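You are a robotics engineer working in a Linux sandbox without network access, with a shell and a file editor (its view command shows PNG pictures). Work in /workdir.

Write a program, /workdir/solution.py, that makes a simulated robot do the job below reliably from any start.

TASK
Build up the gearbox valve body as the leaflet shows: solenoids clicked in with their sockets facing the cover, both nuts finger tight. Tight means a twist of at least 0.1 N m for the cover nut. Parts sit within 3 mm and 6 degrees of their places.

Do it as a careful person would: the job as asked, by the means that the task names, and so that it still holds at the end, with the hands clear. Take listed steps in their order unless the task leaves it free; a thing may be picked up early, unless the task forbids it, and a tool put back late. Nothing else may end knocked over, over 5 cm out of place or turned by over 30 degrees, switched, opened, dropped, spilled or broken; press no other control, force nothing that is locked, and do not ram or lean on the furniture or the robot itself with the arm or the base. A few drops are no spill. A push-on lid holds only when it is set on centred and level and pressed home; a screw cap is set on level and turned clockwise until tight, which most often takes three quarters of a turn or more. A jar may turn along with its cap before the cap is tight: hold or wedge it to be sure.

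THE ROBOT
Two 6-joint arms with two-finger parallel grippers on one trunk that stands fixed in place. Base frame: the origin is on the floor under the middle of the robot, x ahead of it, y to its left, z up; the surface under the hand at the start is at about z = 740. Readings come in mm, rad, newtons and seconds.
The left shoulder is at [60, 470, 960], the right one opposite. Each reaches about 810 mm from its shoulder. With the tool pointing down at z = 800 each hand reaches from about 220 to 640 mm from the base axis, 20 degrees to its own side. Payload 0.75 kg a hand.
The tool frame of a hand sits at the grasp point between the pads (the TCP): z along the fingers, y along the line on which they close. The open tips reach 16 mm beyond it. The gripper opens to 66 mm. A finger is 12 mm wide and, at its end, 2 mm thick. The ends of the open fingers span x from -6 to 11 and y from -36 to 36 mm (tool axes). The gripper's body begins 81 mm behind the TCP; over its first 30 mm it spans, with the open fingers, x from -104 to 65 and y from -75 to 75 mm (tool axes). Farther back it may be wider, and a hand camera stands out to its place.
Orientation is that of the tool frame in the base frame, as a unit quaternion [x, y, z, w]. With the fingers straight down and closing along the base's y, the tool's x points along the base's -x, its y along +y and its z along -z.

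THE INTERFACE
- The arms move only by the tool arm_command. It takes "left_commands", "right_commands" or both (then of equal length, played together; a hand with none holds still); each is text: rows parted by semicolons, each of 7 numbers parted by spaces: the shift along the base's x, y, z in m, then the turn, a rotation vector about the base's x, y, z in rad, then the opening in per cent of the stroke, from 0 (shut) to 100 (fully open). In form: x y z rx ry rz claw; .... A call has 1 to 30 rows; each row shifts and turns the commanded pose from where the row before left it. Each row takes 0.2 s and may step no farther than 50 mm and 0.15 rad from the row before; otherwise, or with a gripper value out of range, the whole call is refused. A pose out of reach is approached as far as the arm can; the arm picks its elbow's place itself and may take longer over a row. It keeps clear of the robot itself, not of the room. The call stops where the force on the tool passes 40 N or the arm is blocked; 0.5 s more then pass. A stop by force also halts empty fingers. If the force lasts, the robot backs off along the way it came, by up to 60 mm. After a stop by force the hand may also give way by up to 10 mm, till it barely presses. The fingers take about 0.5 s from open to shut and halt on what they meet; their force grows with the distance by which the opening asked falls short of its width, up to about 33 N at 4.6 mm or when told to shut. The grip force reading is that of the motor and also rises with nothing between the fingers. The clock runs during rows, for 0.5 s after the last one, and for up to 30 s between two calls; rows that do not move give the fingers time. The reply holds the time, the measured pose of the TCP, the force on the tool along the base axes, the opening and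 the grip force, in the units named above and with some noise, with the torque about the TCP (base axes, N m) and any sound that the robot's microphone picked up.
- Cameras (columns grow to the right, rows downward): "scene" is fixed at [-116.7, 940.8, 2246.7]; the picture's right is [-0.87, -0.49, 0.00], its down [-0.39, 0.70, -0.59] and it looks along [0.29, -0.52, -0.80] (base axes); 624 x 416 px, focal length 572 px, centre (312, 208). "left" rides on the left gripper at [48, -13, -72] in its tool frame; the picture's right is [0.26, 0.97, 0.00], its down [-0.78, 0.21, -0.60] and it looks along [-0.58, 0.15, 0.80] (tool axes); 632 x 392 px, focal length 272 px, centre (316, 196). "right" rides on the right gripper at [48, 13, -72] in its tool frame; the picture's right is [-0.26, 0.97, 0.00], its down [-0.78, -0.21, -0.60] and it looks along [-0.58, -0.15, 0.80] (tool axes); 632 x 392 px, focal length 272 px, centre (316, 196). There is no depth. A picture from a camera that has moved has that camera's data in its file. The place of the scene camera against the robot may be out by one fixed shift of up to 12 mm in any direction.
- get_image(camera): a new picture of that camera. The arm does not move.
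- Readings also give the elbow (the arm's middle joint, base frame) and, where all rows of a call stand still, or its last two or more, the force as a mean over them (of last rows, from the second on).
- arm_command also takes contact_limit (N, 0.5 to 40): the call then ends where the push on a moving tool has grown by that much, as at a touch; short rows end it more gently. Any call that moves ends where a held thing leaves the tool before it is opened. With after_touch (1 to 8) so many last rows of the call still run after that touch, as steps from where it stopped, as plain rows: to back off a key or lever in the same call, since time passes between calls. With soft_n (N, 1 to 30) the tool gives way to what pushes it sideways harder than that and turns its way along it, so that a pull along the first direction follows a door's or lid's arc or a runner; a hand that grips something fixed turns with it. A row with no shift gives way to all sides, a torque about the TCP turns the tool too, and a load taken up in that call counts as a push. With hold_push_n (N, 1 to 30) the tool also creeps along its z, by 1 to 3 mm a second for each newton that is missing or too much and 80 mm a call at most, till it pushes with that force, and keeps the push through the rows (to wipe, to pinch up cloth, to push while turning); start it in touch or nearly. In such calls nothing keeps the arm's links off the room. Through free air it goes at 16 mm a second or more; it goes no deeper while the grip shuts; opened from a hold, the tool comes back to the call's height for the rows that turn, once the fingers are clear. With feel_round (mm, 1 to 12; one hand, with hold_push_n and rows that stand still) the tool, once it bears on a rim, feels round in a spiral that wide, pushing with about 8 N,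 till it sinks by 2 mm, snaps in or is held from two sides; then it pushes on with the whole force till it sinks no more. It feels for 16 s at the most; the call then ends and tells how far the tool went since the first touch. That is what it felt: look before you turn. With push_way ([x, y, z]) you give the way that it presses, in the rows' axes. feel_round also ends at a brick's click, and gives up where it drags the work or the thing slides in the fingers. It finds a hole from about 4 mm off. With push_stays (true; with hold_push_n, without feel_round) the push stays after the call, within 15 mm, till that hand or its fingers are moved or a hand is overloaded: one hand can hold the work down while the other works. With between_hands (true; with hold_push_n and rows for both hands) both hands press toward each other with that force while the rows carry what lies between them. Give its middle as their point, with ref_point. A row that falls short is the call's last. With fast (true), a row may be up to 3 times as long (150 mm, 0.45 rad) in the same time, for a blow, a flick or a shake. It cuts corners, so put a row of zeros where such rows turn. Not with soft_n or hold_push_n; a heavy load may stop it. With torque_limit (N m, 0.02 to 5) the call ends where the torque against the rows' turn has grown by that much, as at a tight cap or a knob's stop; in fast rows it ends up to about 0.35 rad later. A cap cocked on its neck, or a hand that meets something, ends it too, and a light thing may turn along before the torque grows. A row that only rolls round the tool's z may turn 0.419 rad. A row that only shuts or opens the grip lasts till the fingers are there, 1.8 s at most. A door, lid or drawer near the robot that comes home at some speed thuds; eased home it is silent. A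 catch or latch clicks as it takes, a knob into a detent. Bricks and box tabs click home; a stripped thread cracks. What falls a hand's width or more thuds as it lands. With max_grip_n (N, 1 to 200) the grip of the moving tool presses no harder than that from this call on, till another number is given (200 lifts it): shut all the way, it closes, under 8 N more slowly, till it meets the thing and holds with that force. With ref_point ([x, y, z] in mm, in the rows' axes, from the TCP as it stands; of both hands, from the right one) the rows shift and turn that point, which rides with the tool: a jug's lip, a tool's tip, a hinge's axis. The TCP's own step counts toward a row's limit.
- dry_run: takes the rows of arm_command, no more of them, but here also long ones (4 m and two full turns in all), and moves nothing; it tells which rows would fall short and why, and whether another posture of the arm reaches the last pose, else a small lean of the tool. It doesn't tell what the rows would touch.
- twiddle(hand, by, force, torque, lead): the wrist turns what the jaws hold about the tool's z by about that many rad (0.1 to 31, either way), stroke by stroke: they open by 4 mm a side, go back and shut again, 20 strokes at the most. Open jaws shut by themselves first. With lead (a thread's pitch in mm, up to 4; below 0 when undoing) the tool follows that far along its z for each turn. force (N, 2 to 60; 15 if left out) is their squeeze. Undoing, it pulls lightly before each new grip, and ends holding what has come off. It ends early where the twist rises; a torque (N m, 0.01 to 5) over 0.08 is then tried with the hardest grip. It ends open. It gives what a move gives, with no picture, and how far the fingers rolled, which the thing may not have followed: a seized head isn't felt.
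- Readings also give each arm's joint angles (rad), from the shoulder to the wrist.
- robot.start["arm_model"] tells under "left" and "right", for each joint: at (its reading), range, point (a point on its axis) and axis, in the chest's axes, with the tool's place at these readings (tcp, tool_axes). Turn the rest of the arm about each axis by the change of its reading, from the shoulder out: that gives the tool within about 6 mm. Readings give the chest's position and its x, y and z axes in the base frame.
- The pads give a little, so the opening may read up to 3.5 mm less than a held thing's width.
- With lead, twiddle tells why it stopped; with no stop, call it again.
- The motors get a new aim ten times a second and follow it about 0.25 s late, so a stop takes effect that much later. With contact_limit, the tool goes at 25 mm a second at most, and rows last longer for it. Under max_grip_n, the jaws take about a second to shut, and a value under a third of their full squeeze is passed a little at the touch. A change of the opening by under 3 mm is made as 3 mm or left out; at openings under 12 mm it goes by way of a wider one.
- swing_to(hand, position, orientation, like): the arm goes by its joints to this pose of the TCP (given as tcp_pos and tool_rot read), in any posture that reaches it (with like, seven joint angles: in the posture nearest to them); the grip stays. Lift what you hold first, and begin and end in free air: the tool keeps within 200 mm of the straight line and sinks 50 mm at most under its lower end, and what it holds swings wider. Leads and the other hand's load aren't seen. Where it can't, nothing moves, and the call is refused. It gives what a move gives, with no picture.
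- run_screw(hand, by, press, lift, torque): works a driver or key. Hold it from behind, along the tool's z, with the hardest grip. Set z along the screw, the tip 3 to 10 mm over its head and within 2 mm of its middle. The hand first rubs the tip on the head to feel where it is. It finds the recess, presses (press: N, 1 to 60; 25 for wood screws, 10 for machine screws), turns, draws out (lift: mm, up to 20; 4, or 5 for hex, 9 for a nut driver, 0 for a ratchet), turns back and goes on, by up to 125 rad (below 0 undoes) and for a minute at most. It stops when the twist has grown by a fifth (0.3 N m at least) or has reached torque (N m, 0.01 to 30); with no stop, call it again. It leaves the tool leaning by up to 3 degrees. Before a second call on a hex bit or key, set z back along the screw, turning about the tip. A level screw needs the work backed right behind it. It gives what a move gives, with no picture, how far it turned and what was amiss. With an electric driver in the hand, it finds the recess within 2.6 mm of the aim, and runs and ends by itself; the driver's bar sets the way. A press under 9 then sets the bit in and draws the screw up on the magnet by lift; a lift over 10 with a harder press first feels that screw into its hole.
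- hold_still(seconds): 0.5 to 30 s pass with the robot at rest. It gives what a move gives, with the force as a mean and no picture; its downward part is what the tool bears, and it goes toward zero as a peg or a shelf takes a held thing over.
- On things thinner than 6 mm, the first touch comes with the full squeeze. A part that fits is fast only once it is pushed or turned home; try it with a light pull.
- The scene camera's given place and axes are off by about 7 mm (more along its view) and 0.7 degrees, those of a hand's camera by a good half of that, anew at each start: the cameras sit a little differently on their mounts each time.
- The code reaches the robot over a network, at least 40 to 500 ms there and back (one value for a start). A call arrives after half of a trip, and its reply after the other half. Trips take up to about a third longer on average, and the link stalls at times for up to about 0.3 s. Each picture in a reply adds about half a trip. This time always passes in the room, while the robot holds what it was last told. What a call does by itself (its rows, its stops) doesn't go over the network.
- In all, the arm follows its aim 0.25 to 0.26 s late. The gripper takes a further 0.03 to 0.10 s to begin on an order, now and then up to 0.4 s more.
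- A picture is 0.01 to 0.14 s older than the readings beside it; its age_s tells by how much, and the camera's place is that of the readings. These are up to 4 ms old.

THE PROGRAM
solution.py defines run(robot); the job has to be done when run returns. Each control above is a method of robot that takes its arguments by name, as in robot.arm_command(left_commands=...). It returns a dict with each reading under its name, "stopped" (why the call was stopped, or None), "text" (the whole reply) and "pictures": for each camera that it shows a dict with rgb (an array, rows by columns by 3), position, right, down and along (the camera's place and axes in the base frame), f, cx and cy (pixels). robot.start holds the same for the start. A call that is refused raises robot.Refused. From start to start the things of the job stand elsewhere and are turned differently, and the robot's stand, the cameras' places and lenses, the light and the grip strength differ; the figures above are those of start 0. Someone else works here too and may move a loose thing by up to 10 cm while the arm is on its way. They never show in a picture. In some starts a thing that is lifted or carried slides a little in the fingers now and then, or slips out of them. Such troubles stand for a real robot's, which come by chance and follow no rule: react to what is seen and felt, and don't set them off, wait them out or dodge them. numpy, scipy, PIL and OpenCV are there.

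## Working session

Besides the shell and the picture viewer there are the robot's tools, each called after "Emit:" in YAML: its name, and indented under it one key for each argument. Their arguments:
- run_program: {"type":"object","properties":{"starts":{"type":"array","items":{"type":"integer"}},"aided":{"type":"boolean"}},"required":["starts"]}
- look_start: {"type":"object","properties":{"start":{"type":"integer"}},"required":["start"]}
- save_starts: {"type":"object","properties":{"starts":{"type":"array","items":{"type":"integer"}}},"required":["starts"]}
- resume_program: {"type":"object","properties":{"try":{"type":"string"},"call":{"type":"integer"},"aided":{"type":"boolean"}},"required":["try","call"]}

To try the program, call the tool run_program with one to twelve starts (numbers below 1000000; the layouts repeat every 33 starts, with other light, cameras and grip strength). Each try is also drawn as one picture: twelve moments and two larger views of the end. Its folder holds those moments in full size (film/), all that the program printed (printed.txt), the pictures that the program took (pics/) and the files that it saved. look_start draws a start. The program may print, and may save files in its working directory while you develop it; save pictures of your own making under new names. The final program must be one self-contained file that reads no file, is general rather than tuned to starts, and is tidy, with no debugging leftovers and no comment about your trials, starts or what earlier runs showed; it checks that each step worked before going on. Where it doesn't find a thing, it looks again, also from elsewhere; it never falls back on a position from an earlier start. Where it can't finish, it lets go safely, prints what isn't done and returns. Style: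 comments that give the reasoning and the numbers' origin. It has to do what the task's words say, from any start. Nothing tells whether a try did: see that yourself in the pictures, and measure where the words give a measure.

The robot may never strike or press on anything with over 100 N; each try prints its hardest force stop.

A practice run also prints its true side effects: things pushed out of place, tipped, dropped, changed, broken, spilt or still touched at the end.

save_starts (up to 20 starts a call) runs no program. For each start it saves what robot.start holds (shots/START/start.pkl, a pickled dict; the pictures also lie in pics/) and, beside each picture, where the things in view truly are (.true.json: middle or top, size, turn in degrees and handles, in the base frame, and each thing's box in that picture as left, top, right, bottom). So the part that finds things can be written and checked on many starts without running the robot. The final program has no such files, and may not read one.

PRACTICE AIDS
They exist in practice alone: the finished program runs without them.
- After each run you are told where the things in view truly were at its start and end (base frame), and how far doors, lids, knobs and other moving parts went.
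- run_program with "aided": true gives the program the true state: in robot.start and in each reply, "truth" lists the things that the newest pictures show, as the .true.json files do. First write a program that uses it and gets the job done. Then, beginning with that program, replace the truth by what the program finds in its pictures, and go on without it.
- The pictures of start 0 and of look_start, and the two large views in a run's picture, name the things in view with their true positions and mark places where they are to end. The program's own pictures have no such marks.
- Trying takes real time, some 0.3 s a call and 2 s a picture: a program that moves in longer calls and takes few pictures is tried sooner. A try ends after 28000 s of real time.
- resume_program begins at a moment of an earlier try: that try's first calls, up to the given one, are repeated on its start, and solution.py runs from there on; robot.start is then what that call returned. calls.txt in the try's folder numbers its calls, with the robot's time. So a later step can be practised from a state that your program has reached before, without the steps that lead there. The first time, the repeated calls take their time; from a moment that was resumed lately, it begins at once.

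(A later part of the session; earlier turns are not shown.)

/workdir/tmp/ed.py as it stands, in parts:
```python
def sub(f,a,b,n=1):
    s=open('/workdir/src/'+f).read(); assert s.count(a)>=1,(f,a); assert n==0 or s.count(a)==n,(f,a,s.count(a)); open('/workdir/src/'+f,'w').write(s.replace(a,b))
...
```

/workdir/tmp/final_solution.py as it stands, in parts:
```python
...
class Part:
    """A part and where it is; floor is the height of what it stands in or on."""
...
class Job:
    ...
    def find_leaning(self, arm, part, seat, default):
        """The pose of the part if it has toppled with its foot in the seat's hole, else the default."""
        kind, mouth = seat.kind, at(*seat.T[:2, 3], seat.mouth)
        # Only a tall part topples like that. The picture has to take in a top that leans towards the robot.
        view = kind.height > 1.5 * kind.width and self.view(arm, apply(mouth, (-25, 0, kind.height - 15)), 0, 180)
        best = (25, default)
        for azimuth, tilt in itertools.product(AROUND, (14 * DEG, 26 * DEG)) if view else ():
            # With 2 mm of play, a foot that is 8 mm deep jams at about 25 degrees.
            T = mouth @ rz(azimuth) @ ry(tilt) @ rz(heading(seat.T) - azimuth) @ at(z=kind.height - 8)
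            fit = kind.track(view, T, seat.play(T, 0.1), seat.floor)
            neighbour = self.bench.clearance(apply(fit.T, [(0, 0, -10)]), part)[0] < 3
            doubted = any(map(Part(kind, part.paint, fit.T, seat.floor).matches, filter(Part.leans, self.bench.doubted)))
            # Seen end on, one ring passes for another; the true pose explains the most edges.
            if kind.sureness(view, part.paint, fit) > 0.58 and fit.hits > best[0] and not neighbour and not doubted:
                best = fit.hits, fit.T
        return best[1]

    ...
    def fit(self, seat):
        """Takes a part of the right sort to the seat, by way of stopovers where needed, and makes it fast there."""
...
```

```bash
cd /workdir/tmp; python3 - <<'E'
from ed import sub
sub('/workdir/src/f_job.py', """            doubted = any(map(Part(kind, part.paint, fit.T, seat.floor).matches, filter(Part.leans, self.bench.doubted)))
""", """            found = Part(kind, part.paint, fit.T, seat.floor)
            doubted = any(map(found.matches, filter(Part.leans, self.bench.doubted)))
""")
E
python3 final.py; python3 -m py_compile final_solution.py; awk 'length>120' final_solution.py; sed -n 1,420p final_solution.py
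```

```text
1962 lines; {120: 1, 130: 0, 140: 0, 150: 0}
            doubted = any(map(Part(kind, part.paint, fit.T, seat.floor).matches, filter(Part.leans, self.bench.doubted)))
"""Builds up the gearbox valve body as its leaflet shows.

The joint readings are several degrees off, so each arm first calibrates itself on the body with its hand camera.
From then on all poses are in the body's frame, in mm: the origin lies in the middle of its top, x points away from
the robot, y to the robot's left and z up.

The parts are found by colour and outline. Each goes through the same steps: a close look, a grip, a look at how it
sits in the fingers, the insertion, and a check that it is home (by its click, its height or its twist). What one arm
cannot both take and fit is stood down for the other. A part that slips or has been moved is looked for anew.
"""

import collections
import contextlib
import copy
import functools
import itertools

import cv2
import numpy as np
from scipy.optimize import least_squares
from scipy.spatial.transform import Rotation

DEG = np.pi / 180
TABLE = -52.0  # the body's top lies 52 mm over the bench


class Trouble(Exception):
    """A step could not be done."""


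# ---------------------------------------------------------------- poses (4 x 4 matrices)

def at(x=0.0, y=0.0, z=0.0):
    """A pure shift; rx, ry and rz are pure turns."""
    return np.array([[1, 0, 0, x], [0, 1, 0, y], [0, 0, 1, z], [0, 0, 0, 1.0]])


def rx(a):
    c, s = np.cos(a), np.sin(a)
    return np.array([[1, 0, 0, 0], [0, c, -s, 0], [0, s, c, 0], [0, 0, 0, 1.0]])


def ry(a):
    c, s = np.cos(a), np.sin(a)
    return np.array([[c, 0, s, 0], [0, 1, 0, 0], [-s, 0, c, 0], [0, 0, 0, 1.0]])


def rz(a):
    c, s = np.cos(a), np.sin(a)
    return np.array([[c, -s, 0, 0], [s, c, 0, 0], [0, 0, 1, 0], [0, 0, 0, 1.0]])


def pose(R, p):
    T = np.eye(4)
    T[:3, :3], T[:3, 3] = R, p
    return T


def inv(T):
    return pose(T[:3, :3].T, -T[:3, :3].T @ T[:3, 3])


def apply(T, points):
    return np.asarray(points, float) @ T[:3, :3].T + T[:3, 3]


def nudge(T, d):
    """T shifted by d[:3] and turned about its own origin by the rotation vector d[3:]."""
    return pose(cv2.Rodrigues(np.array(d[3:], float))[0] @ T[:3, :3], T[:3, 3] + d[:3])


def gap(A, B):
    """The d for which nudge(A, d) is B."""
    return np.r_[B[:3, 3] - A[:3, 3], Rotation.from_matrix(B[:3, :3] @ A[:3, :3].T).as_rotvec()]


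def heading(T):
    """The azimuth of a pose's x axis."""
    return np.arctan2(T[1, 0], T[0, 0])


def unit(v):
    return v / (np.linalg.norm(v, axis=-1, keepdims=True) + 1e-12)


def pointing(azimuth, tilt=0.0, lean=0.0):
    """Fingers down, tipped by tilt towards the azimuth (about the closing line), then by lean to its left."""
    return rz(azimuth) @ ry(np.pi - tilt) @ rx(-lean)


# ---------------------------------------------------------------- the valve body
# Measured by bundle adjustment on hand camera pictures. Rows are x, y; the radii are those of the chamfers' rims.

SOLENOID_HOLES = [(49.9, 105.0 - 42 * i) for i in range(6)]
BORES = [(-34.2, 75.1 - 40 * i) for i in range(3)]
SCREEN_HOLES = [(0.8, -80.0), (0.8, -115.0)]
PIPE_HOLES = [(-49.2, -76.0), (-49.2, -120.0)]
STUDS, STUD_TOP = [(-34.2, 113.1), (-34.2, -42.9)], 36.5
HOLES = np.array([(*c, 8.95) for c in SOLENOID_HOLES] + [(*c, 16.05) for c in BORES]
                 + [(*c, 8.05) for c in SCREEN_HOLES] + [(*c, 6.12) for c in PIPE_HOLES])
BODY_X, BODY_Y = (-69.3, 74.8), 135.15


# ---------------------------------------------------------------- fitting outlines to pictures

class View:
    """A picture together with the pose of its camera (x right, y down, z along), and the hand's pose and opening."""

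    def __init__(self, rgb, f, centre, T, tool, width):
        self.rgb, self.f, self.centre, self.T = rgb.astype(np.float32), f, np.array(centre) - 0.5, T
        self.tool, self.width, self.masks = tool, width, {}

    def project(self, points):
        d = (points - self.T[:3, 3]) @ self.T[:3, :3]
        return self.centre + self.f * d[..., :2] / np.maximum(d[..., 2:], 1.0)

    def shows(self, uv):
        return ((uv > 2) & (uv < np.array(self.rgb.shape[1::-1]) - 3)).all(-1)

    def plan(self, image, z, corner, size, step):
        """The image as seen from above, taken to lie at height z; rows run along x and columns along y."""
        x, y = np.meshgrid(*(c + np.arange(0, s, step) for c, s in zip(corner, size)), indexing="ij")
        return sample(image, self.project(np.stack([x, y, np.full_like(x, z)], -1)))


def sample(image, uv):
    """The image's values at a grid of pixels; not a number outside the picture."""
    uv = uv.astype(np.float32)
    return cv2.remap(image, uv[..., 0], uv[..., 1], cv2.INTER_LINEAR, borderValue=(np.nan,) * 4)


def circle(x, y, z, radius, count):
    """Edge points as rows of place and direction. Seen from above, outlines run anticlockwise round the dark side."""
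    a = np.arange(count) * 2 * np.pi / count
    c, s, o = np.cos(a), np.sin(a), np.zeros(count)
    return np.stack([x + radius * c, y + radius * s, z + o, -s, c, o], 1)


def line(a, b, count):
    """Edge points from a to b, as for circle."""
    a, b = np.array(a, float), np.array(b, float)
    return np.c_[a + np.outer((np.arange(count) + 0.5) / count, b - a), np.tile(unit(b - a), (count, 1))]


def backwards(edges):
    return edges * [1, 1, 1, -1, -1, -1]


def edge_normals(view, T, edges):
    """Places of the edge points, their pixels, and the picture's normals towards the brighter side."""
    places = apply(T, edges[:, :3])
    uv = view.project(places)
    along = unit(view.project(places + 0.1 * edges[:, 3:] @ T[:3, :3].T) - uv)
    return places, uv, along[:, ::-1] * [-1, 1]


def find_edges(image, uv, normal, reach):
    """The offset of the best edge along each normal, to a fraction of a pixel; its slope; the level behind it.

    In a grey image only rising edges count, in a colour image any change does.
    """
    s = np.arange(-reach - 3, reach + 3.01, 0.5)
    rays = uv[:, None] + normal[:, None] * s[:, None]
    profile = sum(sample(image, rays + k * (normal[:, ::-1] * [1, -1])[:, None]) for k in (-1, 0, 1)) / 3
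    slope, peaks = np.zeros_like(profile), np.zeros(profile.shape[:2])
    slope[:, 2:-2] = np.nan_to_num(profile[:, 4:] - profile[:, :-4] + profile[:, 3:-1] - profile[:, 1:-3]) / 3
    if image.ndim == 3:
        slope, profile = np.linalg.norm(slope, axis=2), profile[..., 0]
    peaks[:, 1:-1] = slope[:, 1:-1] * (slope[:, 1:-1] >= np.maximum(slope[:, 2:], slope[:, :-2]))
    peaks[:, abs(s) > reach] = 0
    i, j = np.arange(len(uv)), np.clip((peaks * np.exp(-0.5 * (s / reach) ** 2)).argmax(1), 1, len(s) - 2)
    a, b, c = slope[i, j - 1], peaks[i, j], slope[i, j + 1]
    offset = s[j] + 0.25 * np.clip((a - c) / (a - 2 * b + c - 1e-9), -1, 1)
    return offset, b, np.nan_to_num(profile[i, np.minimum(j + 6, len(s) - 1)])


def spread(*sigmas):
    """The covariance for these standard deviations of a pose (shifts and turns, as for nudge)."""
    return np.diag(np.square(sigmas))


def slack(T, frame, point, shift, turn):
    """The covariance of a thing at T that may shift and turn by so much along a frame's axes, about a point in it."""
    A = np.kron(np.eye(2), frame[:3, :3])
    A[:3, 3:] = np.cross(frame[:3, :3].T, T[:3, 3] - apply(frame, point)).T
    return A @ spread(*shift, *turn) @ A.T


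class Fit:
    """The pose T of a thing, from moving its outline onto the edges in a picture.

    outline(T) gives the edge points that show, in the thing's frame, good(slope, level) tells which measured edges
    count, and cov how far the pose may be off the guess. reaches are the ever shorter ways (pixels) over which edges
    are sought. hits is the number of points that end within a pixel of an edge, share their part of those in view.
    """

    def __init__(self, view, image, outline, good, guess, cov, reaches, start=None):
        prior = np.linalg.inv(cov)
        self.T, self.cov, self.hits, self.share = guess if start is None else start, cov, 0, 0.0
        for reach in reaches:
            edges = outline(self.T)
            if len(edges) < 6:
                self.hits, self.share = 0, 0.0
                return
            _, uv, normal = edge_normals(view, self.T, edges)
            offset, slope, level = find_edges(image, uv, normal, reach)
            shown = view.shows(uv)
            ok = good(slope, level) & shown
            target, normal = (uv + normal * offset[:, None])[ok], normal[ok]
            for _ in range(4):
                places = apply(self.T, edges[ok, :3])
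                d = apply(inv(view.T), places)
                miss = ((target - view.project(places)) * normal).sum(1)
                g = (np.c_[normal, -(normal * d[:, :2]).sum(1) / d[:, 2]] * view.f / d[:, 2:]) @ view.T[:3, :3].T
                J = np.c_[g, np.cross(places - self.T[:3, 3], g)]
                # Neighbouring points share their errors, so each counts as if it were good to one pixel only.
                weighted = J / (1 + (miss * 4 / reach) ** 2)[:, None]
                self.cov = np.linalg.inv(weighted.T @ J + prior)
                self.T = nudge(self.T, self.cov @ (weighted.T @ miss - prior @ gap(guess, self.T)))
            self.hits = int((abs(miss) < 1).sum())
            self.share = self.hits / max(shown.sum(), 20)


def body_lines():
    """The body's outline and its five printed Z-shaped channels, each 2.8 mm wide."""
    (x0, x1), y = BODY_X, BODY_Y
    edges = [line((x1, y - 12, 0), (x1, 12 - y, 0), 40), line((x0, 12 - y, 0), (x0, y - 12, 0), 40),
             line((x0 + 12, y, 0), (x1 - 12, y, 0), 24), line((x1 - 12, -y, 0), (x0 + 12, -y, 0), 24)]
    for (_, y), bend in zip(SOLENOID_HOLES, (20, 13, 6, 20, 13)):
        for a, b in (((29, y), (bend + 3, y)), ((bend, y + 3), (bend, y + 15)), ((bend - 3, y + 18), (-2, y + 18))):
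            middle = line((*a, 0), (*b, 0), int(np.hypot(*np.subtract(a, b)) / 3))
            side = np.c_[1.39 * np.cross(middle[:, 3:], [0, 0, 1]), np.zeros((len(middle), 3))]
            edges += [middle + side, backwards(middle - side)]
    return np.vstack(edges)


BODY_LINES = body_lines()
BODY_RIMS = np.vstack([circle(x, y, 0, r, int(8 + 1.5 * r)) for x, y, r in HOLES])


def body_outline(eye):
    """Only the near half of a hole's rim is sharp: the far half runs into the lit chamfer."""
    near = (unit(eye - BODY_RIMS[:, :3]) * np.cross(BODY_RIMS[:, 3:], [0, 0, 1])).sum(1) > -0.1
    return np.vstack([BODY_LINES, BODY_RIMS[near]])


def bright_edge(slope, level):
    """Which edges stand out from the grain and have the brightness of the body's top on one side."""
    ok = slope > 0.04 * level + 2
    return ok & (level > 0.7 * np.percentile(level[ok], 70)) if ok.any() else ok


def fit_body(view, guess, cov, reaches, hidden=None):
    """In the blue channel the grey top is much brighter than the wood, the holes and the fingers."""
    edges = body_outline(apply(inv(guess), view.T[:3, 3]))
    edges = edges[~hidden(edges[:, :3])] if hidden else edges
    return Fit(view, view.rgb[..., 2].copy(), lambda T: edges, bright_edge, guess, cov, reaches)


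def search_body(view):
    """Finds the body anywhere within 350 mm of the frame's origin by its pattern of dark holes."""
    step, corner = 2.0, np.array([-350.0, -350.0])
    blue = view.plan(np.ascontiguousarray(view.rgb[..., 2]), 0, corner, (700, 700), step)
    top = np.nan_to_num(np.log(blue + 25), nan=4.0)
    grid = np.stack(np.meshgrid(np.arange(-100, 101, step), np.arange(-160, 161, step), indexing="ij"), -1)
    guesses = []
    for yaw in np.arange(-21, 22, 3) * DEG:
        d = np.linalg.norm((grid @ rz(yaw)[:2, :2])[:, :, None] - HOLES[:, :2], axis=3) - HOLES[:, 2]
        round_it, inside = (d > 1) & (d < 7), d < -1
        score = cv2.filter2D(top, -1, (round_it / round_it.sum((0, 1)) - inside / inside.sum((0, 1))).sum(2))
        best = np.unravel_index(score.argmax(), score.shape)
        guesses.append((score[best], at(*(corner + step * np.array(best))) @ rz(yaw)))
    # The evenly spaced holes also match one place along, so the outline has to decide between the best guesses.
    guesses.sort(key=lambda g: -g[0])
    fits = [fit_body(view, T, spread(40, 40, 40, 0.15, 0.15, 0.15), (12, 8, 6, 4, 3, 2)) for _, T in guesses[:4]]
    return max(fits, key=lambda fit: fit.hits)


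def finger_edges():
    """The outline of the open fingers' last 25 mm (inner edge, tip, outer edge), fitted to hand camera pictures."""
    edges = []
    for side in (-1, 1):
        a, b, c = np.array([[-0.35, 33 * side, 16.3], [9.35, 33 * side, 16.3], [9.35, 35.5 * side, 16.3]])
        inner, outer = np.array([[-0.36, 0.10 * side, -1], [0.21, 0.42 * side, -1]])
        finger = np.vstack([line(a + 25 * inner, a + 3 * inner, 14), line(a + [1.5, 0, 0], b - [1.5, 0, 0], 10),
                            line(c + 4 * outer, c + 25 * outer, 14)])
        edges.append(finger if side < 0 else backwards(finger))
    return np.vstack(edges)


def fit_fingers(view, image):
    """The tool's pose in a view whose camera stands at its nominal place in the tool frame."""
    edges = finger_edges()
    # The fingers have a third of the bench's brightness at most; cutting that off hides their facets' edges.
    dim = np.log(np.maximum(image, 0.4 * np.percentile(image, 75) + 1)).astype(np.float32)

    def contrast(T):
        _, uv, normal = edge_normals(view, T, edges)
        return np.nansum(np.minimum(sample(dim, (uv + 3 * normal)[None]) - sample(dim, (uv - 3 * normal)[None]), 0.4))

    # The cameras' mounts are off by some millimetres but by less than half a degree.
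    shifts = itertools.product(range(-10, 11, 2), range(-10, 11, 2), range(-12, 13, 4))
    guess, cov = max((at(*d) for d in shifts), key=contrast), spread(8, 8, 8, 0.007, 0.007, 0.007)
    return Fit(view, image, lambda T: edges, lambda slope, level: slope > 4, guess, cov, (8, 5, 3, 2))


# ---------------------------------------------------------------- one arm

# Link lengths and joint ranges, from robot.start["arm_model"]. The upper arm is cranked by CRANK.
UPPER_ARM, CRANK, FOREARM, HAND = 305.85, 0.19595, 300.0, 199.7
LONGEST_REACH = 598.0  # of the wrist; straighter than this, the elbow no longer follows well
# The wrist stays bent, as its two rolls line up at zero.
JOINT_LOW = np.array([-2.85, -1.65, 0.15, -1.95, 0.14, -2.85])
JOINT_HIGH = np.array([2.85, 1.215, 2.85, 1.95, 2.05, 2.85])
STIFFNESS = np.array([300.0, 280.0, 380.0, 60.0, 65.0, 60.0])  # N m / rad, roughly: torque over lag while pressing
STROKE = 66.0  # the gripper's full opening
# Unknowns of the calibration and how large they may be: six joint offsets, the camera's shift and turn on its
# mount, and the shift and turn of the robot's frame against the body.
SPREAD = np.array([0.002, 0.01, 0.01, 0.08, 0.08, 0.08] + [8] * 3 + [0.007] * 3 + [300, 300, 6, 0.3])


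def lead(q, way):
    """How far each joint's aim must lie ahead of where it is to stop, moving up (way 1) or down (way -1).

    Friction grows with the load, so the sag and the friction of shoulder and elbow both go by the links' levers.
    The factors are fitted to slow sweeps of each joint in free air.
    """
    a, b, c = np.sin([q[1] + CRANK, q[1] + q[2], q[1] + q[2] + q[4]])
    up = np.array([2.1, -7.4 * a - 1.7 * b, 1.1 * b - 4.4 * c, 3.0, 3.5 - 1.8 * c, 2.0])
    down = np.array([-2.1, -24.9 * a - 19.7 * b - 2.5 * c, -15.1 * b - 5.0 * c, -3.0, -3.5 - 1.8 * c, -2.0])
    return np.where(way > 0, up, down) / 1000


def eased(length, pace):
    """Fractions of a way, one for each row, that start and end gently and step about pace at the most."""
    count = max(1, int(np.ceil(1.4 * length / pace)))
    u = np.arange(1, count + 1) / count
    return 0.75 * (1 - np.cos(np.pi * u)) / 2 + 0.25 * u


class Arm:
    """An arm with its hand camera. Poses are the true ones in the body's frame; q are joint readings.

    The readings are off by a constant angle in each joint, so these are worked out from pictures of the body.
    """

    def __init__(self, robot, name):
        self.robot, self.name, self.side = robot, name, (-1 if name == "left" else 1)
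        self.shoulder = np.array([60.0, -470.0 * self.side, 960.0])
        # The hand camera's nominal pose in the tool frame, from its given place and axes.
        self.mount = rz(15 * DEG * self.side) @ at(51, 0, -72.3) @ ry(-36.7 * DEG) @ rz(np.pi / 2)
        self.rest = at(-170, -30 - 400 * self.side, 210) @ pointing(0)  # out of the other arm's way
        self.errors, self.tint = np.zeros(16), np.ones(3)  # the calibration (see SPREAD); the camera's colour cast
        self.sights, self.fingers = [], None  # what the calibration rests on: sights of the body and of the fingers
        self.shift = np.zeros(3)  # a correction of the calibration that holds until the hand travels on
        self.way, self.trim = np.ones(6), np.zeros(6)  # each joint's last direction; what lead() has been missing
        self.opening, self.parked = STROKE, False
        self.part, self.hold, self.gripped = None, None, 0.0  # what the hand holds, its pose (tool frame), its width
        self.snapped = False  # whether a snap has been heard since this was last cleared
        self.partner, self.synced = self, False  # the other arm; whether aim is exactly the commanded pose
        self.read(robot.start)
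        self.aim, self.home = self.q.copy(), self.q.copy()

    # -- kinematics

    def links(self, q):
        """The frames after each joint, in the robot's frame."""
        s, frames, T = self.side, [], at(*self.shoulder)
        for step in (rz(s * q[0]), ry(q[1] + CRANK), at(z=UPPER_ARM) @ ry(q[2] - CRANK), at(z=FOREARM) @ rz(s * q[3]),
                     ry(q[4]), rz(s * q[5]) @ at(z=HAND)):
            T = T @ step
            frames.append(T)
        return frames

    def chain(self, q):
        """The tool's pose in the robot's frame."""
        return self.links(q)[-1]

    def unchain(self, T, longest=np.inf):
        """The joint angles for a pose in the robot's frame, and the distance from shoulder to wrist that it needs."""
        w = T[:3, 3] - HAND * T[:3, 2] - self.shoulder
        waist, reach = np.arctan2(w[1], w[0]), np.linalg.norm(w)
        cosine = (min(reach, longest) ** 2 - UPPER_ARM ** 2 - FOREARM ** 2) / (2 * UPPER_ARM * FOREARM)
        bend = np.arccos(np.clip(cosine, -1, 1))
        lift = (np.arctan2(np.hypot(w[0], w[1]), w[2])
                - np.arctan2(FOREARM * np.sin(bend), UPPER_ARM + FOREARM * np.cos(bend)))
        M = (rz(waist) @ ry(lift + bend))[:3, :3].T @ T[:3, :3]
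        return np.array([self.side * waist, lift - CRANK, bend + CRANK, self.side * np.arctan2(M[1, 2], M[0, 2]),
                         np.arccos(np.clip(M[2, 2], -1, 1)), self.side * np.arctan2(M[2, 1], -M[2, 0])]), reach

    def base(self, errors=None):
        """The robot's frame in that of the body, which stands about 490 mm ahead with its top at 792 mm."""
        e = self.errors if errors is None else errors
        return at(*(e[12:15] + self.shift)) @ rz(e[15]) @ at(-490, -30, -792)

    def tool(self, q=None, errors=None):
        """The tool's true pose at these readings, or else at the present ones."""
        e = self.errors if errors is None else errors
        return self.base(e) @ self.chain((self.q if q is None else q) + e[:6])

    def camera(self, errors=None):
        """The camera's pose in the tool frame."""
        return nudge(self.mount, (self.errors if errors is None else errors)[6:12])

    def joints(self, T):
        """The readings at which the tool is at T, and the reach that this needs."""
        q, reach = self.unchain(inv(self.base()) @ T, LONGEST_REACH)
        return q - self.errors[:6], reach

    def reaches(self, T):
        q, reach = self.joints(T)
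        return reach < LONGEST_REACH and q[4] > 0.3 and (q > JOINT_LOW).all() and (q < JOINT_HIGH).all()

    def outward(self, point):
        """The azimuth from the shoulder to a point."""
        d = np.asarray(point)[:2] - apply(self.base(), self.shoulder)[:2]
        return np.arctan2(d[1], d[0])

    def tipped(self, T, point):
        """T, tipped about the point by up to 4 degrees where that spares the arm its last 20 mm of reach."""Traceback (most recent call last):
  File "<stdin>", line 2, in <module>
  File "/workdir/tmp/ed.py", line 2, in sub
    s=open('/workdir/src/'+f).read(); assert s.count(a)>=1,(f,a); assert n==0 or s.count(a)==n,(f,a,s.count(a)); open('/workdir/src/'+f,'w').write(s.replace(a,b))
      ~~~~^^^^^^^^^^^^^^^^^^^
FileNotFoundError: [Errno 2] No such file or directory: '/workdir/src//workdir/src/f_job.py'
```

```bash
cd /workdir/tmp; python3 - <<'E'
from ed import sub
sub('f_job.py', """            doubted = any(map(Part(kind, part.paint, fit.T, seat.floor).matches, filter(Part.leans, self.bench.doubted)))
""", """            found = Part(kind, part.paint, fit.T, seat.floor)
            doubted = any(map(found.matches, filter(Part.leans, self.bench.doubted)))
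""")
E
python3 final.py; python3 -m py_compile final_solution.py; awk 'length>120' final_solution.py; sed -n 1350,1700p final_solution.py
```

```text
1963 lines; {120: 0, 130: 0, 140: 0, 150: 0}
# ---------------------------------------------------------------- the job

ROLL = 150 * DEG  # the wrist rolls this far to either side, clockwise from above towards the plus


class Job:
    """The work of both arms. Only one moves at a time, while the other waits at its side."""

    def __init__(self, robot):
        self.robot, self.bench = robot, Bench()
        self.arms = [Arm(robot, "left"), Arm(robot, "right")]
        self.arms[0].partner, self.arms[1].partner = self.arms[::-1]

    # -- getting about

    def park(self, arm):
        if not arm.parked:
            self.travel(arm, arm.rest)
            arm.parked = True

    def travel(self, arm, T):
        """Straight up until the hand and its load are over everything, across, and straight down to T."""
        if not arm.partner.parked and T is not arm.rest:
            self.park(arm.partner)
        arm.parked, arm.trim, arm.shift = False, np.clip(arm.trim, -0.005, 0.005), np.zeros(3)
        points = np.vstack([HAND_POINTS, finger_points(arm.width)])
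        if arm.part:
            points = np.vstack([points, apply(arm.hold, arm.part.kind.points)])

        def lacking(A):
            return max(0.0, CLEAR - apply(A, points)[:, 2].min())

        # The cover is heavy and goes slowly; a slower pace still is kept for a second attempt.
        for pace in (10 if arm.part and arm.part.kind is COVER else 22, 5):
            arm.sync()
            start = arm.tool()
            ends = [at(z=lacking(A)) @ A for A in (start, T)]
            sag = at(z=max(lacking(arm.tool(q)) for q in arm.arc(*ends, 30)))
            up, over = (sag @ A for A in ends)
            went = arm.follow(arm.line(start, up, pace) + arm.arc(up, over, pace + 10) + arm.line(over, T, 18))
            if "blocked" not in (arm.reply["stopped"] or ""):  # a loaded shoulder that falls behind counts as blocked
                break
        self.guard(arm, went)

    def guard(self, arm, went):
        """Checks a move that should have met nothing."""
        if not went:
            arm.move(at(z=30) @ arm.tool(), 8)
            raise Trouble("the hand was stopped on its way")

    # -- looking round

    def calibrate(self, arm):
        """Looks at the body with each wrist joint at several angles, which tells how far the readings are off."""
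        s = -arm.side
        arm.swing(arm.facing((0, 30 * s, 0), pointing(arm.outward((0, 0))), 300, 130))
        arm.parked, views = False, []
        for y, roll, tilt, lean, distance in ((30, 0, 0, 0, 300), (40, 60, 0, 0, 210), (50, 0, 0, 22, 200),
                                              (60, 0, -20, 0, 220), (40, -60, 0, 0, 210), (50, 0, 0, -22, 200),
                                              (0, 0, 25, 0, 190), (70, 20, 0, 0, 160)):
            if views:
                azimuth = arm.outward((0, y * s))
                attitude = pointing(azimuth, tilt * DEG, lean * DEG) @ rz(roll * DEG * s)
                points = [(-way * np.cos(azimuth), y * s - way * np.sin(azimuth), 0) for way in range(0, 200, 20)]
                poses = [arm.facing(point, attitude, distance) for point in points]
                arm.follow(arm.arc(arm.tool(), next(filter(arm.reaches, poses), poses[-1]), 40))
            views.append(arm.look())
            fit = fit_body(views[-1], np.eye(4), spread(20, 20, 20, 0.1, 0.1, 0.1), (16, 12, 8, 5, 3, 2))
            if fit.share < 0.6 or not arm.sights:
                fit = search_body(views[-1])
            if fit.hits > 100:  # about a quarter of the outline
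                arm.learn(views[-1], fit)
            if len(views) >= 5 and arm.sights and not arm.fingers:
                arm.learn_fingers(views)
        if len(arm.sights) < 4:
            raise Trouble("the valve body was not seen")
        arm.learn_tint(views)

    def view(self, arm, point, tilt, distance=290):
        """A picture with the point in the part of it that the open fingers leave free, or None if out of reach."""
        arm.opening = STROKE
        for more in range(0, 41, 5):
            T = arm.facing(point, pointing(0, tilt + more * DEG) @ rz(-15 * DEG * arm.side), distance, 75)
            if arm.reaches(T):
                with contextlib.suppress(Trouble):
                    self.travel(arm, T)
                return arm.look()
        return None

    @staticmethod
    def sweep(arm):
        """Rows of places that cover what an arm reaches of the bench, each with the hand's tilt for looking at them."""
        middle = 300 if arm.name == "left" else -235
        return [(arm, [apply(arm.base(), (x, middle + y, 755)) for x in range(285, 740, 90)], tilt * DEG)
                for y, tilt in ((0, 18), (110, 10), (-110, 10), (0, 30), (220, 18), (-220, 18))]

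    def search(self, stock, rows, strays):
        """Looks along the rows until the stock (counts by kind and paint) is found, and returns the new parts.

        Strays need not be in their holders; they may stand or lie anywhere on the bench.
        """
        bench, known, seen = self.bench, list(self.bench.loose), []
        for arm, places, tilt in rows:
            for view in filter(None, (self.view(arm, place, tilt) for place in places)):
                for kind, paint in stock:
                    for shape, top, floor, clearance in bench.rests(kind, strays):
                        for fit in shape.find(view, paint, top, floor, clearance):
                            self.record(seen, Part(shape, paint, fit.T, floor), fit.quality, view)
            bench.loose, missing = list(known), stock.copy()
            for part in sorted(seen, key=lambda part: -part.score):
                key = part.kind.upright, part.paint
                free = bench.clearance(apply(part.T, [(0, 0, -min(10, part.kind.height / 2))]))[0] > 3
                # Parts that share a holder, which is 170 mm long at most, stand close together.
                surer = [other.T[:2, 3] for other in seen if other.floor == part.floor and other.score >= part.score]
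                apart = not strays and part.floor > TABLE and np.linalg.norm(part.T[:2, 3] - np.median(surer, 0)) > 150
                # One good sighting will do for a stored part; a stray has so many ways to lie that it needs more.
                if part.score > 0.3 + 0.25 * strays and missing[key] and free and not apart:
                    missing[key] -= 1
                    part.stray = strays
                    bench.loose.append(part)
            if not +missing:
                break
        return bench.loose[len(known):]

    def record(self, seen, new, quality, view):
        """Adds a sighting. Lookalikes, as on the leaflet, are at another height and so shift from view to view."""
        if quality < 0.42:  # clutter can match that much of an outline by chance
            return
        part = next(filter(new.matches, seen), new)
        if part is new:
            seen.append(new)
        if part.view is not view:
            part.score += (quality - 0.3) / 3 ** sum(map(new.matches, self.bench.doubted))
        # The pose is taken from the clearest and nearest sighting.
        merit = quality ** 3 / np.linalg.norm(view.T[:3, 3] - new.T[:3, 3])
        if merit > part.merit:
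            part.merit, part.T = merit, new.T
        part.view = view

    def seek(self, arm, part):
        """Looks for a part anew: round its last place first, then all over the bench."""
        self.bench.loose.remove(part)
        x, y = part.T[:2, 3]
        near = [(arm, [(x + dx, y + dy, TABLE + 15) for dx in (-120, -50, 20, 90)], tilt * DEG)
                for dy, tilt in ((0, 10), (90, 20), (-90, 20))]
        stock = collections.Counter([(part.kind.upright, part.paint)])
        self.search(stock, near + self.sweep(arm) + self.sweep(arm.partner), True)

    def check_body(self, arm, view):
        """Refines the calibration for the arm's present posture, if enough of the body shows."""
        hidden = functools.partial(self.bench.hides, view)
        fit = fit_body(view, np.eye(4), spread(1.5, 1.5, 1.5, 0.006, 0.006, 0.006), (5, 3, 2), hidden)
        if fit.share < 0.5:  # a hard twist or a new posture may have put the readings some millimetres off
            wide = fit_body(view, np.eye(4), spread(4, 4, 3, 0.015, 0.015, 0.015), (12, 8, 5, 3, 2), hidden)
            fit = wide if wide.share > 0.85 and wide.hits > 90 else fit
        if fit.hits > 50 and fit.share > 0.6:
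            arm.learn(view, fit)

    # -- handling

    def approach(self, carry):
        """Takes a close look at the part from over its place. Returns False where it proves to be the other way up."""
        arm, part, kind = carry.arm, carry.part, carry.part.kind
        arm.opening = carry.width + 2 * kind.room
        self.travel(arm, part.T @ at(z=kind.depth + 22) @ carry.first @ inv(carry.hold))
        view = arm.look()
        # From afar, a part on its head looks much like an upright one.
        shapes = [kind] + [shape for shape in (kind.upright, *kind.upright.fallen)
                           if part.stray and shape is not kind and shape.height == kind.height]
        best, turn = (0.42, None, None), 0.2 if kind is NUT or part.stray else 0.05
        for doubt, shape in itertools.product((3, 6, 10), shapes):
            fit = shape.track(view, part.T, part.leeway(doubt, turn), part.floor)
            sure = shape.sureness(view, part.paint, fit) * (fit.hits >= 20)
            sure -= 0.08 * (shape is not kind) + 0.01 * (doubt - 3)  # what was expected wins a close call
            if sure > best[0]:
                best = sure, shape, fit.T
            if best[0] > 0.7 and shape is shapes[-1]:
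                break
        if not best[1]:
            self.bench.doubted.append(copy.copy(part))
            raise Trouble("it is no longer where it was")
        _, part.kind, T = best
        part.T = T if part.leans() else at(*T[:3, 3]) @ rz(heading(T if kind.period else part.T))
        return part.kind is kind

    def pick(self, carry):
        """Grips the part, checks its width, and draws it out of any hole."""
        arm, part, kind = carry.arm, carry.part, carry.part.kind
        T, over = (part.T @ at(z=high) @ carry.first @ inv(carry.hold) for high in (0, kind.depth + 4))
        tips = (kind.pad, 0, 12)
        self.guard(arm, arm.move(over, 10))
        arm.settle(over, tips, 1.5, 3.0)
        self.guard(arm, arm.move(T, 6))
        for _ in range(3):
            arm.settle(T, tips, 1.0, 1.0)
            width = arm.grip(0, 15 if carry.dragged else 200)  # a hard grip would tip the cover to the leaning pads
            # The pads give by up to 3.5 mm; a leaning grip is wider. The hand may creep up as they close.
            least = 0.95 * min(carry.width, kind.upright.width, kind.upright.height) - 4
            most = carry.width * (1.22 if carry.dragged else 1.12)
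            if least < width < most and gap(T, arm.tool())[2] < 2:
                break
            arm.grip(carry.width + 2 * kind.room)
        else:
            if width < 2:
                self.bench.doubted.append(copy.copy(part))
            arm.move(at(z=40) @ arm.tool(), 10)
            raise Trouble(f"the fingers closed at {width:.0f} mm")
        # The pads centre the part and square it up, except for a solenoid's turn about its own axis.
        off, axis = gap(carry.hold, inv(arm.tool()) @ part.T @ carry.first), carry.hold[:3, 2]
        turn = [0, off[4], 0] + axis * (axis @ off[3:]) * (kind is SOLENOID)
        arm.part, arm.hold, arm.gripped = part, nudge(carry.hold, np.r_[off[0], 0, off[2], turn]), width
        if carry.dragged or part.leans():
            return
        if part.floor > TABLE and abs(part.T[2, 3] - kind.upright.stored) < 4:
            self.bench.holes.append(Seat(kind, None, part.T, part.floor))
        lift = part.floor + kind.height - part.T[2, 3] + 5
        if part.floor > TABLE and not arm.slide(arm.tool(), 0, lift, part.T[:3, 3], 25):
            self.let_go(arm, part.T, part.floor)
            raise Trouble("it sticks")
        self.guard(arm, arm.move(at(z=10) @ arm.tool(), 6))

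    def check_hold(self, arm, view):
        """Looks whether the part has slid in the fingers."""
        kind, T, pads = arm.part.kind, view.tool @ arm.hold, (arm.part.kind.pad, 0, 11)
        rolls = 0.03 * (kind is PIPE)  # its bar can roll between the pads
        still = kind.track(view, T, slack(T, view.tool, pads, (0.6, 0.4, 0.6), (0.004 + rolls / 2, 0.012, 0.015)))
        slid = kind.track(view, T, slack(T, view.tool, pads, (3, 0.4, 4), (0.004 + 3 * rolls, 0.08, 0.03)))
        if slid.share > max(0.6, still.share + 0.12):
            arm.hold = inv(view.tool) @ slid.T
        elif still.share > 0.55:
            arm.hold = inv(view.tool) @ still.T

    def let_go(self, arm, T, floor):
        """Leaves the part at T. The fingers open by 4 mm a side only, so as not to meet its neighbours."""
        part, arm.part = arm.part, None
        part.T, part.floor = T, floor
        arm.relax()
        arm.grip(min(STROKE, arm.width + 8))
        self.guard(arm, arm.move(at(z=part.kind.depth + 20) @ arm.tool(), 8))

    def set_down(self, carry):
        """Stands the part on the bench."""
        arm, seat = carry.arm, carry.seat
        self.travel(arm, at(z=10) @ seat.T @ carry.last @ inv(arm.hold))
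        self.check_hold(arm, arm.look())
        T = seat.T @ carry.last @ inv(arm.hold)
        arm.settle(at(z=8) @ T, tolerance=2.0, height=3.0)
        arm.follow(arm.line(at(z=8) @ T, at(z=-3) @ T, 3))
        self.let_go(arm, seat.T @ carry.last, seat.floor)

    def drag(self, carry):
        """Draws the cover over the bench to where the arm can lift it."""
        arm, end = carry.arm, carry.seat.T @ carry.last @ inv(carry.arm.hold)
        went = arm.follow(arm.line(arm.tool(), end, 8))
        self.guard(arm, went)
        T = arm.tool() @ arm.hold @ inv(carry.last)
        arm.part, carry.part.T = None, at(*T[:2, 3], carry.seat.T[2, 3]) @ rz(heading(T))
        arm.grip(COVER.width + 2 * COVER.room)
        self.guard(arm, arm.move(at(z=45) @ arm.tool(), 8))

    def straighten(self, carry):
        """Turns a leaning part upright about the mouth of its hole, so that the foot stays in, and slides it down."""
        arm, part, seat = carry.arm, carry.part, carry.seat
        self.check_hold(arm, arm.look())
        T = arm.tool() @ arm.hold
        length = (T[2, 3] - seat.mouth) / T[2, 2]
        mouth = apply(T, (0, 0, -length))  # a loose holder may have shifted
        home = pose(seat.T[:3, :3], np.r_[mouth[:2], seat.T[2, 3]])
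        T, high = home @ carry.last @ inv(arm.hold), max(0, seat.mouth + length - seat.T[2, 3] - 2)
        self.guard(arm, arm.move(at(z=high) @ T, 5))
        arm.settle(at(z=high) @ T, arm.foot(), 1.5, 2.5)
        went = arm.slide(T, high, 0, mouth, 10)
        part.T, off = seat.T, gap(T, arm.tool())[:3]
        if went or off[2] < high - 4:
            self.let_go(arm, at(*off) @ home, seat.floor)
        else:  # the foot has come out after all
            self.insert(carry, False)

    def tries(self, carry):
        """Holds the part's foot over its seat's mouth, again and again, and yields the hand's pose for touching it.

        If the foot does not go in where it is seen to belong, it is tried on rings round that place.
        """
        arm, seat, kind = carry.arm, carry.seat, carry.part.kind.upright
        mouth = np.r_[seat.T[:2, 3], seat.mouth]

        def touching(radius=0.0, angle=0.0):
            offset = at(radius * np.cos(angle), radius * np.sin(angle), seat.mouth + kind.height - seat.T[2, 3])
            T = offset @ seat.T @ carry.last @ inv(arm.hold)
            return arm.tipped(T, mouth) if kind is NUT else T

        self.travel(arm, at(z=7) @ touching())
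        # The holes' rims are 1 mm wider than the parts, so the rings lie about that far apart.
        for radius, count in ((0, 2), (1.2, 3), (0, 1), (2.2, 6), (3.5, 6)):
            for angle in np.arange(count) * 2 * np.pi / count + radius:
                view = arm.look()
                self.check_body(arm, view)
                self.check_hold(arm, view)
                over, foot = at(z=4) @ touching(radius, angle), arm.foot()
                # A nut that is 3 degrees askew would swing the wrist round a circle 20 mm across.
                if arm.joints(over)[1] > LONGEST_REACH + 6 or kind is NUT and arm.hold[2, 2] > -np.cos(3 * DEG):
                    raise Trouble("it has shifted too far in the fingers")
                self.guard(arm, arm.move(over, 6))
                arm.settle(over, foot, 0.7, 2.0)
                yield at(z=-4) @ over
                self.guard(arm, arm.move(at(z=7) @ touching(), 5))
        raise Trouble("it does not go in")

    def insert(self, carry, home):
        """Slides the part in and, if it is to stay, pushes it home."""
        arm, seat, kind = carry.arm, carry.seat, carry.part.kind.upright
        for touch in self.tries(carry):
            arm.follow(arm.line(at(z=4) @ touch, at(z=-8) @ touch, 4))
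            if -5 < gap(touch, arm.tool())[2] < -1.5:  # the arm may just be lagging
                arm.press(at(z=-7) @ touch, seat.T[:3, 3], 5)
            # A part that stands on the rim may also have given way in the fingers.
            self.check_hold(arm, arm.look())
            foot = apply(arm.tool(), arm.foot())
            if foot[2] < seat.mouth - 4:
                break
        T = seat.T @ carry.last @ inv(arm.hold)
        # The tips stay off the rim, and well off a piston's, since they could wedge between its cup and the spring.
        lowest = seat.floor + (3.5 if kind is SPRING else 1)
        T = at(z=max(0, lowest - apply(T, finger_points(arm.width))[:, 2].min())) @ T
        arm.slide(T, gap(T, arm.tool())[2], 0, seat.T[:3, 3], min(15, kind.push))
        self.push(arm, T, seat, kind.push if home else 4)
        self.let_go(arm, seat.T @ carry.last, seat.floor)
        carry.part.kind, carry.part.T = kind, seat.T

    @staticmethod
    def push(arm, T, seat, most):
        """Presses down in steps of about 6 N, up to most or until the part snaps in."""
        arm.way = np.sign(arm.joints(at(z=-10) @ T)[0] - arm.joints(T)[0] + 1e-4 * arm.way)
        for step in np.linspace(0, most, int(most / 7) + 2)[1:]:
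            if arm.snapped or not arm.press(T, seat.T[:3, 3], step):
                break

    def inspect(self, arm, place, dropped=False):
        """The pose of the part that should be at a place (a seat or a part), or None. A dropped one may be well off."""
        view, kind, T = arm.look(), place.kind, place.T
        turn = 0.3 if kind is NUT else 0.06
        self.check_body(arm, view)
        doubts = [(0, spread(0.6, 0.6, 4, 0.02, 0.02, turn))]
        if dropped:
            # Part of the way into its hole, or standing on the rim.
            doubts += [(high, spread(aside, aside, 8, 0.05, 0.05, 4 * turn))
                       for high, aside in ((8, 0.8), (place.floor + kind.height - T[2, 3], 4))]
        fits = [kind.track(view, at(z=high) @ T, cov, place.floor) for high, cov in doubts]
        sure = [kind.sureness(view, place.paint, fit) for fit in fits]
        fit = fits[np.argmax(sure)]
        if max(sure) < kind.proof + 0.1 * dropped:
```

```bash
cd /workdir/tmp; sed -n 1700,1965p final_solution.py
```

```text
        if max(sure) < kind.proof + 0.1 * dropped:
            return None
        return at(*fit.T[:3, 3]) @ rz(heading(fit.T if kind.period else T))

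    def find_leaning(self, arm, part, seat, default):
        """The pose of the part if it has toppled with its foot in the seat's hole, else the default."""
        kind, mouth = seat.kind, at(*seat.T[:2, 3], seat.mouth)
        # Only a tall part topples like that. The picture has to take in a top that leans towards the robot.
        view = kind.height > 1.5 * kind.width and self.view(arm, apply(mouth, (-25, 0, kind.height - 15)), 0, 180)
        best = (25, default)
        for azimuth, tilt in itertools.product(AROUND, (14 * DEG, 26 * DEG)) if view else ():
            # With 2 mm of play, a foot that is 8 mm deep jams at about 25 degrees.
            T = mouth @ rz(azimuth) @ ry(tilt) @ rz(heading(seat.T) - azimuth) @ at(z=kind.height - 8)
            fit = kind.track(view, T, seat.play(T, 0.1), seat.floor)
            neighbour = self.bench.clearance(apply(fit.T, [(0, 0, -10)]), part)[0] < 3
            found = Part(kind, part.paint, fit.T, seat.floor)
            doubted = any(map(found.matches, filter(Part.leans, self.bench.doubted)))
            # Seen end on, one ring passes for another; the true pose explains the most edges.
            if kind.sureness(view, part.paint, fit) > 0.58 and fit.hits > best[0] and not neighbour and not doubted:
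                best = fit.hits, fit.T
        return best[1]

    def tamp(self, arm, part, seat, high, push):
        """Pushes the part down with the fingertips. Returns how much too high they find it then."""
        kind, options = part.kind, []
        for tilt in TILTS:
            tips = (4.5 + min(4.9, tilt / DEG), 0, 16.3)
            options += [(tilt, seat.T @ pointing(azimuth, tilt) @ inv(at(*tips)))
                        for azimuth in (np.arange(-30, 31, 10) * DEG if kind is PIPE else np.arange(-90, 91, 15) * DEG)]
        cost = self.bench.strain(arm, [T for _, T in options], kind.span, part)
        cost += [(tilt / (20 * DEG)) ** 2 for tilt, _ in options]
        T = options[cost.argmin()][1]
        arm.opening = kind.span
        self.travel(arm, at(z=high + 6) @ T)
        arm.settle(at(z=high + 5) @ T, (4.5, 0, 16), 1.0, 2.5)
        arm.follow(arm.line(at(z=high + 5) @ T, T, 3))
        self.push(arm, T, seat, push)
        felt = gap(T, arm.tool())[2]
        arm.relax()
        self.guard(arm, arm.move(at(z=15) @ arm.tool(), 8))
        arm.opening = kind.width + 2 * kind.room
        self.guard(arm, arm.move(at(z=15) @ arm.tool(), 8))
        return felt

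    def finish(self, carry):
        """Checks that the part is home, and pushes it down until it is. For a solenoid only the click tells."""
        arm, part, seat, kind = carry.arm, carry.part, carry.seat, carry.part.kind
        felt = np.inf
        for tries_left in (2, 1, 0):
            if kind is SOLENOID and arm.snapped:
                return
            T = self.inspect(arm, seat)
            if T is None:
                raise Trouble("it is not to be seen in its place")
            high, turn = gap(seat.T, T)[[2, 5]]
            if kind is SOLENOID and abs(turn) > 4 * DEG:  # 6 degrees are allowed, and sight tells them to about 2
                raise Trouble("its socket faces aside")
            # Sight and touch each tell the height to about 1 mm, and 3 mm are allowed.
            if kind is not SOLENOID and (high < 1.2 or abs(felt) < 1.8):
                return
            if tries_left:  # push fits take up to 25 N, and the robot stops at 40
                felt = self.tamp(arm, part, seat, max(high, 0), {SOLENOID: 33, SPRING: 4}.get(kind, 25))
        raise Trouble("it does not go home")

    def start_nut(self, carry):
        """Turns the nut onto its stud until a light pull no longer lifts it."""
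        arm, seat = carry.arm, carry.seat
        for touch in self.tries(carry):
            middle = arm.q[5]
            arm.follow(arm.line(at(z=4) @ touch, at(z=-4) @ touch, 4))
            if gap(touch, arm.tool())[2] > 1.8:  # it stands on the stud's end
                continue
            # About the nut's own axis, which may lie a little beside that of the wrist.
            turned = [touch @ arm.hold @ rz(-a) @ inv(arm.hold) for a in np.linspace(0, ROLL - arm.side * middle, 20)]
            arm.follow([arm.joints(at(z=-4) @ T)[0] for T in turned])
            arm.follow(arm.line(turned[-1], at(z=12) @ turned[-1], 4))
            if gap(turned[-1], arm.tool())[2] < 9 and arm.reply[arm.name + "_wrist_force"][2] < -8:
                break
            arm.roll(middle)
        arm.relax()
        arm.part, carry.part.T, carry.part.floor = None, at(*seat.T[:2, 3], seat.mouth + NUT.height - 0.5), seat.floor

    def tighten(self, carry):
        """Runs the nut down, five flats and so 1.04 mm of its M8 thread at a stroke."""
        arm, part, seat = carry.arm, carry.part, carry.seat
        twist = None
        for _ in range(16):
            T = arm.tipped(at(*seat.T[:2, 3], part.T[2, 3]) @ carry.last @ inv(carry.hold), seat.T[:3, 3])
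            here, T = (T @ rz(roll - arm.side * arm.joints(T)[0][5]) for roll in (arm.side * arm.q[5], -ROLL))
            arm.grip(28)
            arm.move(at(z=7) @ here, 7)
            arm.sync()
            arm.roll(-ROLL * arm.side)
            arm.follow(arm.line(at(z=7) @ T, T, 4))
            arm.settle(T, (0, 0, 11), 1.3, 1.8)
            arm.grip(0)
            if gap(T, arm.tool())[2] > 3.5:  # the pads would ride off its top
                continue
            twist = self.stroke(arm)
            if twist:
                break
            part.T = at(*seat.T[:2, 3], max(part.T[2, 3] - 1.04, seat.T[2, 3] + 0.5))
        arm.grip(28)
        arm.move(at(z=35) @ arm.tool(), 8)
        arm.roll(0.0)
        T = self.inspect(arm, seat)
        if not twist or T is None or gap(seat.T, T)[2] > 2.5:
            raise Trouble("it has not come down tight")
        print(f"A nut is tight at {twist:.2f} N m.")

    @staticmethod
    def stroke(arm):
        """Turns the nut as far as the wrist rolls. Returns the twist if it has come tight on the way, else None."""
        free = arm.width
        while arm.side * arm.q[5] < ROLL - 0.1:
            # The limit is half as much again as the 0.1 N m asked for.
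            if arm.roll(ROLL * arm.side, 0.18, torque_limit=0.15) or "torque" not in (arm.reply["stopped"] or ""):
                break
            # A stop takes the twist off again, so it is put back and measured; the wrist's friction makes up
            # 0.04 N m of the reading at most. Towards 0.3 N m the nut's corners prise the pads apart by a millimetre.
            arm.roll(arm.q[5] + 0.22 * arm.side, 0.06)
            twist = arm.reply[arm.name + "_moment"][2]
            if twist + 0.1 * np.clip(arm.width - free, 0, 0.6) > 0.19:
                return twist
        return None

    # -- the steps of the job

    def place(self, carry, home):
        """Lets go of the part at the carry's seat; home tells whether it is to stay there."""
        if carry.dragged:
            self.drag(carry)
        elif carry.part.leans():
            self.straighten(carry)
        elif carry.seat.flat:
            self.set_down(carry)
        elif carry.part.kind is NUT:
            self.start_nut(carry)
        else:
            self.insert(carry, home)

    def recover(self, carry):
        """After a mishap, puts back what is still in the hand, or else finds out where the part has got to."""
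        arm, part, seat = carry.arm, carry.part, carry.seat
        start = part.stand()
        self.bench.shunned.append(part.T @ carry.first @ inv(carry.hold))
        if arm.part:
            self.bench.shunned.append(seat.T @ carry.last @ inv(carry.hold))
            with contextlib.suppress(Trouble):
                return self.place(carry._replace(seat=start, last=carry.first), False)
            self.let_down(arm)
        for place, turn in ((seat, carry.last), (start, carry.first)):
            if not place.flat:  # it may have stayed in a hole at either end, and may stand out of it
                arm.opening = min(STROKE, carry.width + 24)
                with contextlib.suppress(Trouble):
                    self.travel(arm, at(z=part.kind.depth + 40) @ place.T @ turn @ inv(carry.hold))
                T = self.inspect(arm, place, True)
                if T is None or np.linalg.norm(gap(place.T, T)[:2]) > 3:
                    T = self.find_leaning(arm, part, place, T)
                if T is not None:
                    part.kind, part.T, part.floor, part.hole = place.kind, T, place.floor, place
                    return None
        return self.seek(arm, part)

    def let_down(self, arm):
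        """Lowers what the hand holds until it touches something, and lets go."""
        if arm.part:
            lowest = apply(arm.tool() @ arm.hold, arm.part.kind.points)[:, 2].min()
            arm.move(at(z=TABLE - lowest) @ arm.tool(), 5, contact_limit=12)
            arm.part = None
            arm.grip(min(STROKE, arm.width + 12))

    def choose(self, seat):
        """The next carry for the seat.

        A part that is on its way, or in the way on the body, comes first; one that has fallen elsewhere comes last.
        """
        bench, sort = self.bench, (seat.kind, seat.paint)
        for _ in range(3):
            parts = [part for part in bench.loose if (part.kind.upright, part.paint) == sort]
            standing = [part for part in parts if part.kind is seat.kind]
            fallen = [part for part in parts if part.kind is not seat.kind]
            begun = [part for part in standing if part.stops or part.leans() or part.floor >= 0]
            for some in filter(None, (begun, [part for part in fallen if part.floor >= 0], standing, fallen)):
                if some[0] in standing:
                    carry = plan(bench, self.arms, some, seat)
                else:
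                    carry = cheapest(carry for part in some for carry in turnovers(bench, self.arms, part, seat))
                if carry and carry.cost < HOPELESS_COST:
                    return carry
            # What is out of reach may have been a false sighting.
            bench.doubted += parts
            bench.loose = [part for part in bench.loose if part not in parts]
            arm = next(arm for arm in self.arms if arm.name == seat.kind.side)
            stock = collections.Counter({sort: max(1, len(parts))})
            self.search(stock, self.sweep(arm) + self.sweep(arm.partner), True)
        raise Trouble("none was found within reach")

    def fit(self, seat):
        """Takes a part of the right sort to the seat, by way of stopovers where needed, and makes it fast there."""
        resume = False
        for _ in range(16):
            if not resume:
                carry = self.choose(seat)
            arm, part = carry.arm, carry.part
            try:
                if not resume:
                    if not self.approach(carry):
                        continue
                    self.pick(carry)
                    arm.snapped, standing = False, part.kind is seat.kind and not part.leans()
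                    self.place(carry, carry.seat is seat)
                    part.stops += standing
                if carry.seat is seat:
                    (self.tighten if seat.kind is NUT else self.finish)(carry)
                    self.bench.loose.remove(part)
                    self.bench.fitted.append(part)
                    return
                if part.kind is not seat.kind:
                    self.seek(arm, part)
            except (Trouble, self.robot.Refused):
                self.recover(carry)
                # A part that is in its seat is finished from there; if that fails too, it is taken out again.
                resume = part in self.bench.loose and seat.holds(part) and (seat.kind is NUT or not resume)
        raise Trouble("too many tries have failed")

    def prepare(self):
        """Calibrates each arm and finds the parts on its side."""
        for arm in self.arms[::-1]:
            arm.swing(arm.rest)
            arm.parked = True
        for arm in self.arms:
            arm.errors[12:] = self.arms[0].errors[12:]  # the second arm begins with where the first has found the body
            self.calibrate(arm)
            stock = collections.Counter((seat.kind, seat.paint) for seat in LEAFLET if seat.kind.side == arm.name)
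            held = [part for part in self.search(stock, self.sweep(arm), False) if part.floor > TABLE]
            if held:
                self.bench.add_holder(held)
            self.park(arm)

    def leave(self):
        """Puts down what is still held, takes the hands off the work and brings them back to where they began."""
        arms = sorted(self.arms, key=lambda arm: arm.parked)
        for step, arm in itertools.product((self.let_down, self.park, Arm.go_home), arms):
            with contextlib.suppress(Trouble, self.robot.Refused):
                step(arm)


def run(robot):
    """Fits the parts in the leaflet's order, each checked before the next, and ends with the hands clear."""
    job, done = Job(robot), 0
    try:
        job.prepare()
        for seat in LEAFLET:
            job.fit(seat)
            done += 1
        print("The valve body is built up.")
    except (Trouble, robot.Refused) as trouble:
        # Going on would break the leaflet's order, and the cover would shut a missing part out.
        missing = ", ".join(f"{seat.paint} {seat.kind.name}" for seat in LEAFLET[done:])
        print(f"Stopped: {trouble}. Not fitted: {missing}.")
    finally:
        job.leave()
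```

```bash
cd /workdir; cp tmp/final_solution.py solution.py; cp solution.py tmp/solution_047.py; rm -rf tmp/src_047; cp -r src tmp/src_047; md5sum solution.py; grep -n "truth\|note(\|LOG\|import " solution.py
```

```text
8dd7b76bd5d45e5efd593ae052351512  solution.py
12:import collections
13:import contextlib
14:import copy
15:import functools
16:import itertools
18:import cv2
19:import numpy as np
20:from scipy.optimize import least_squares
21:from scipy.spatial.transform import Rotation
```

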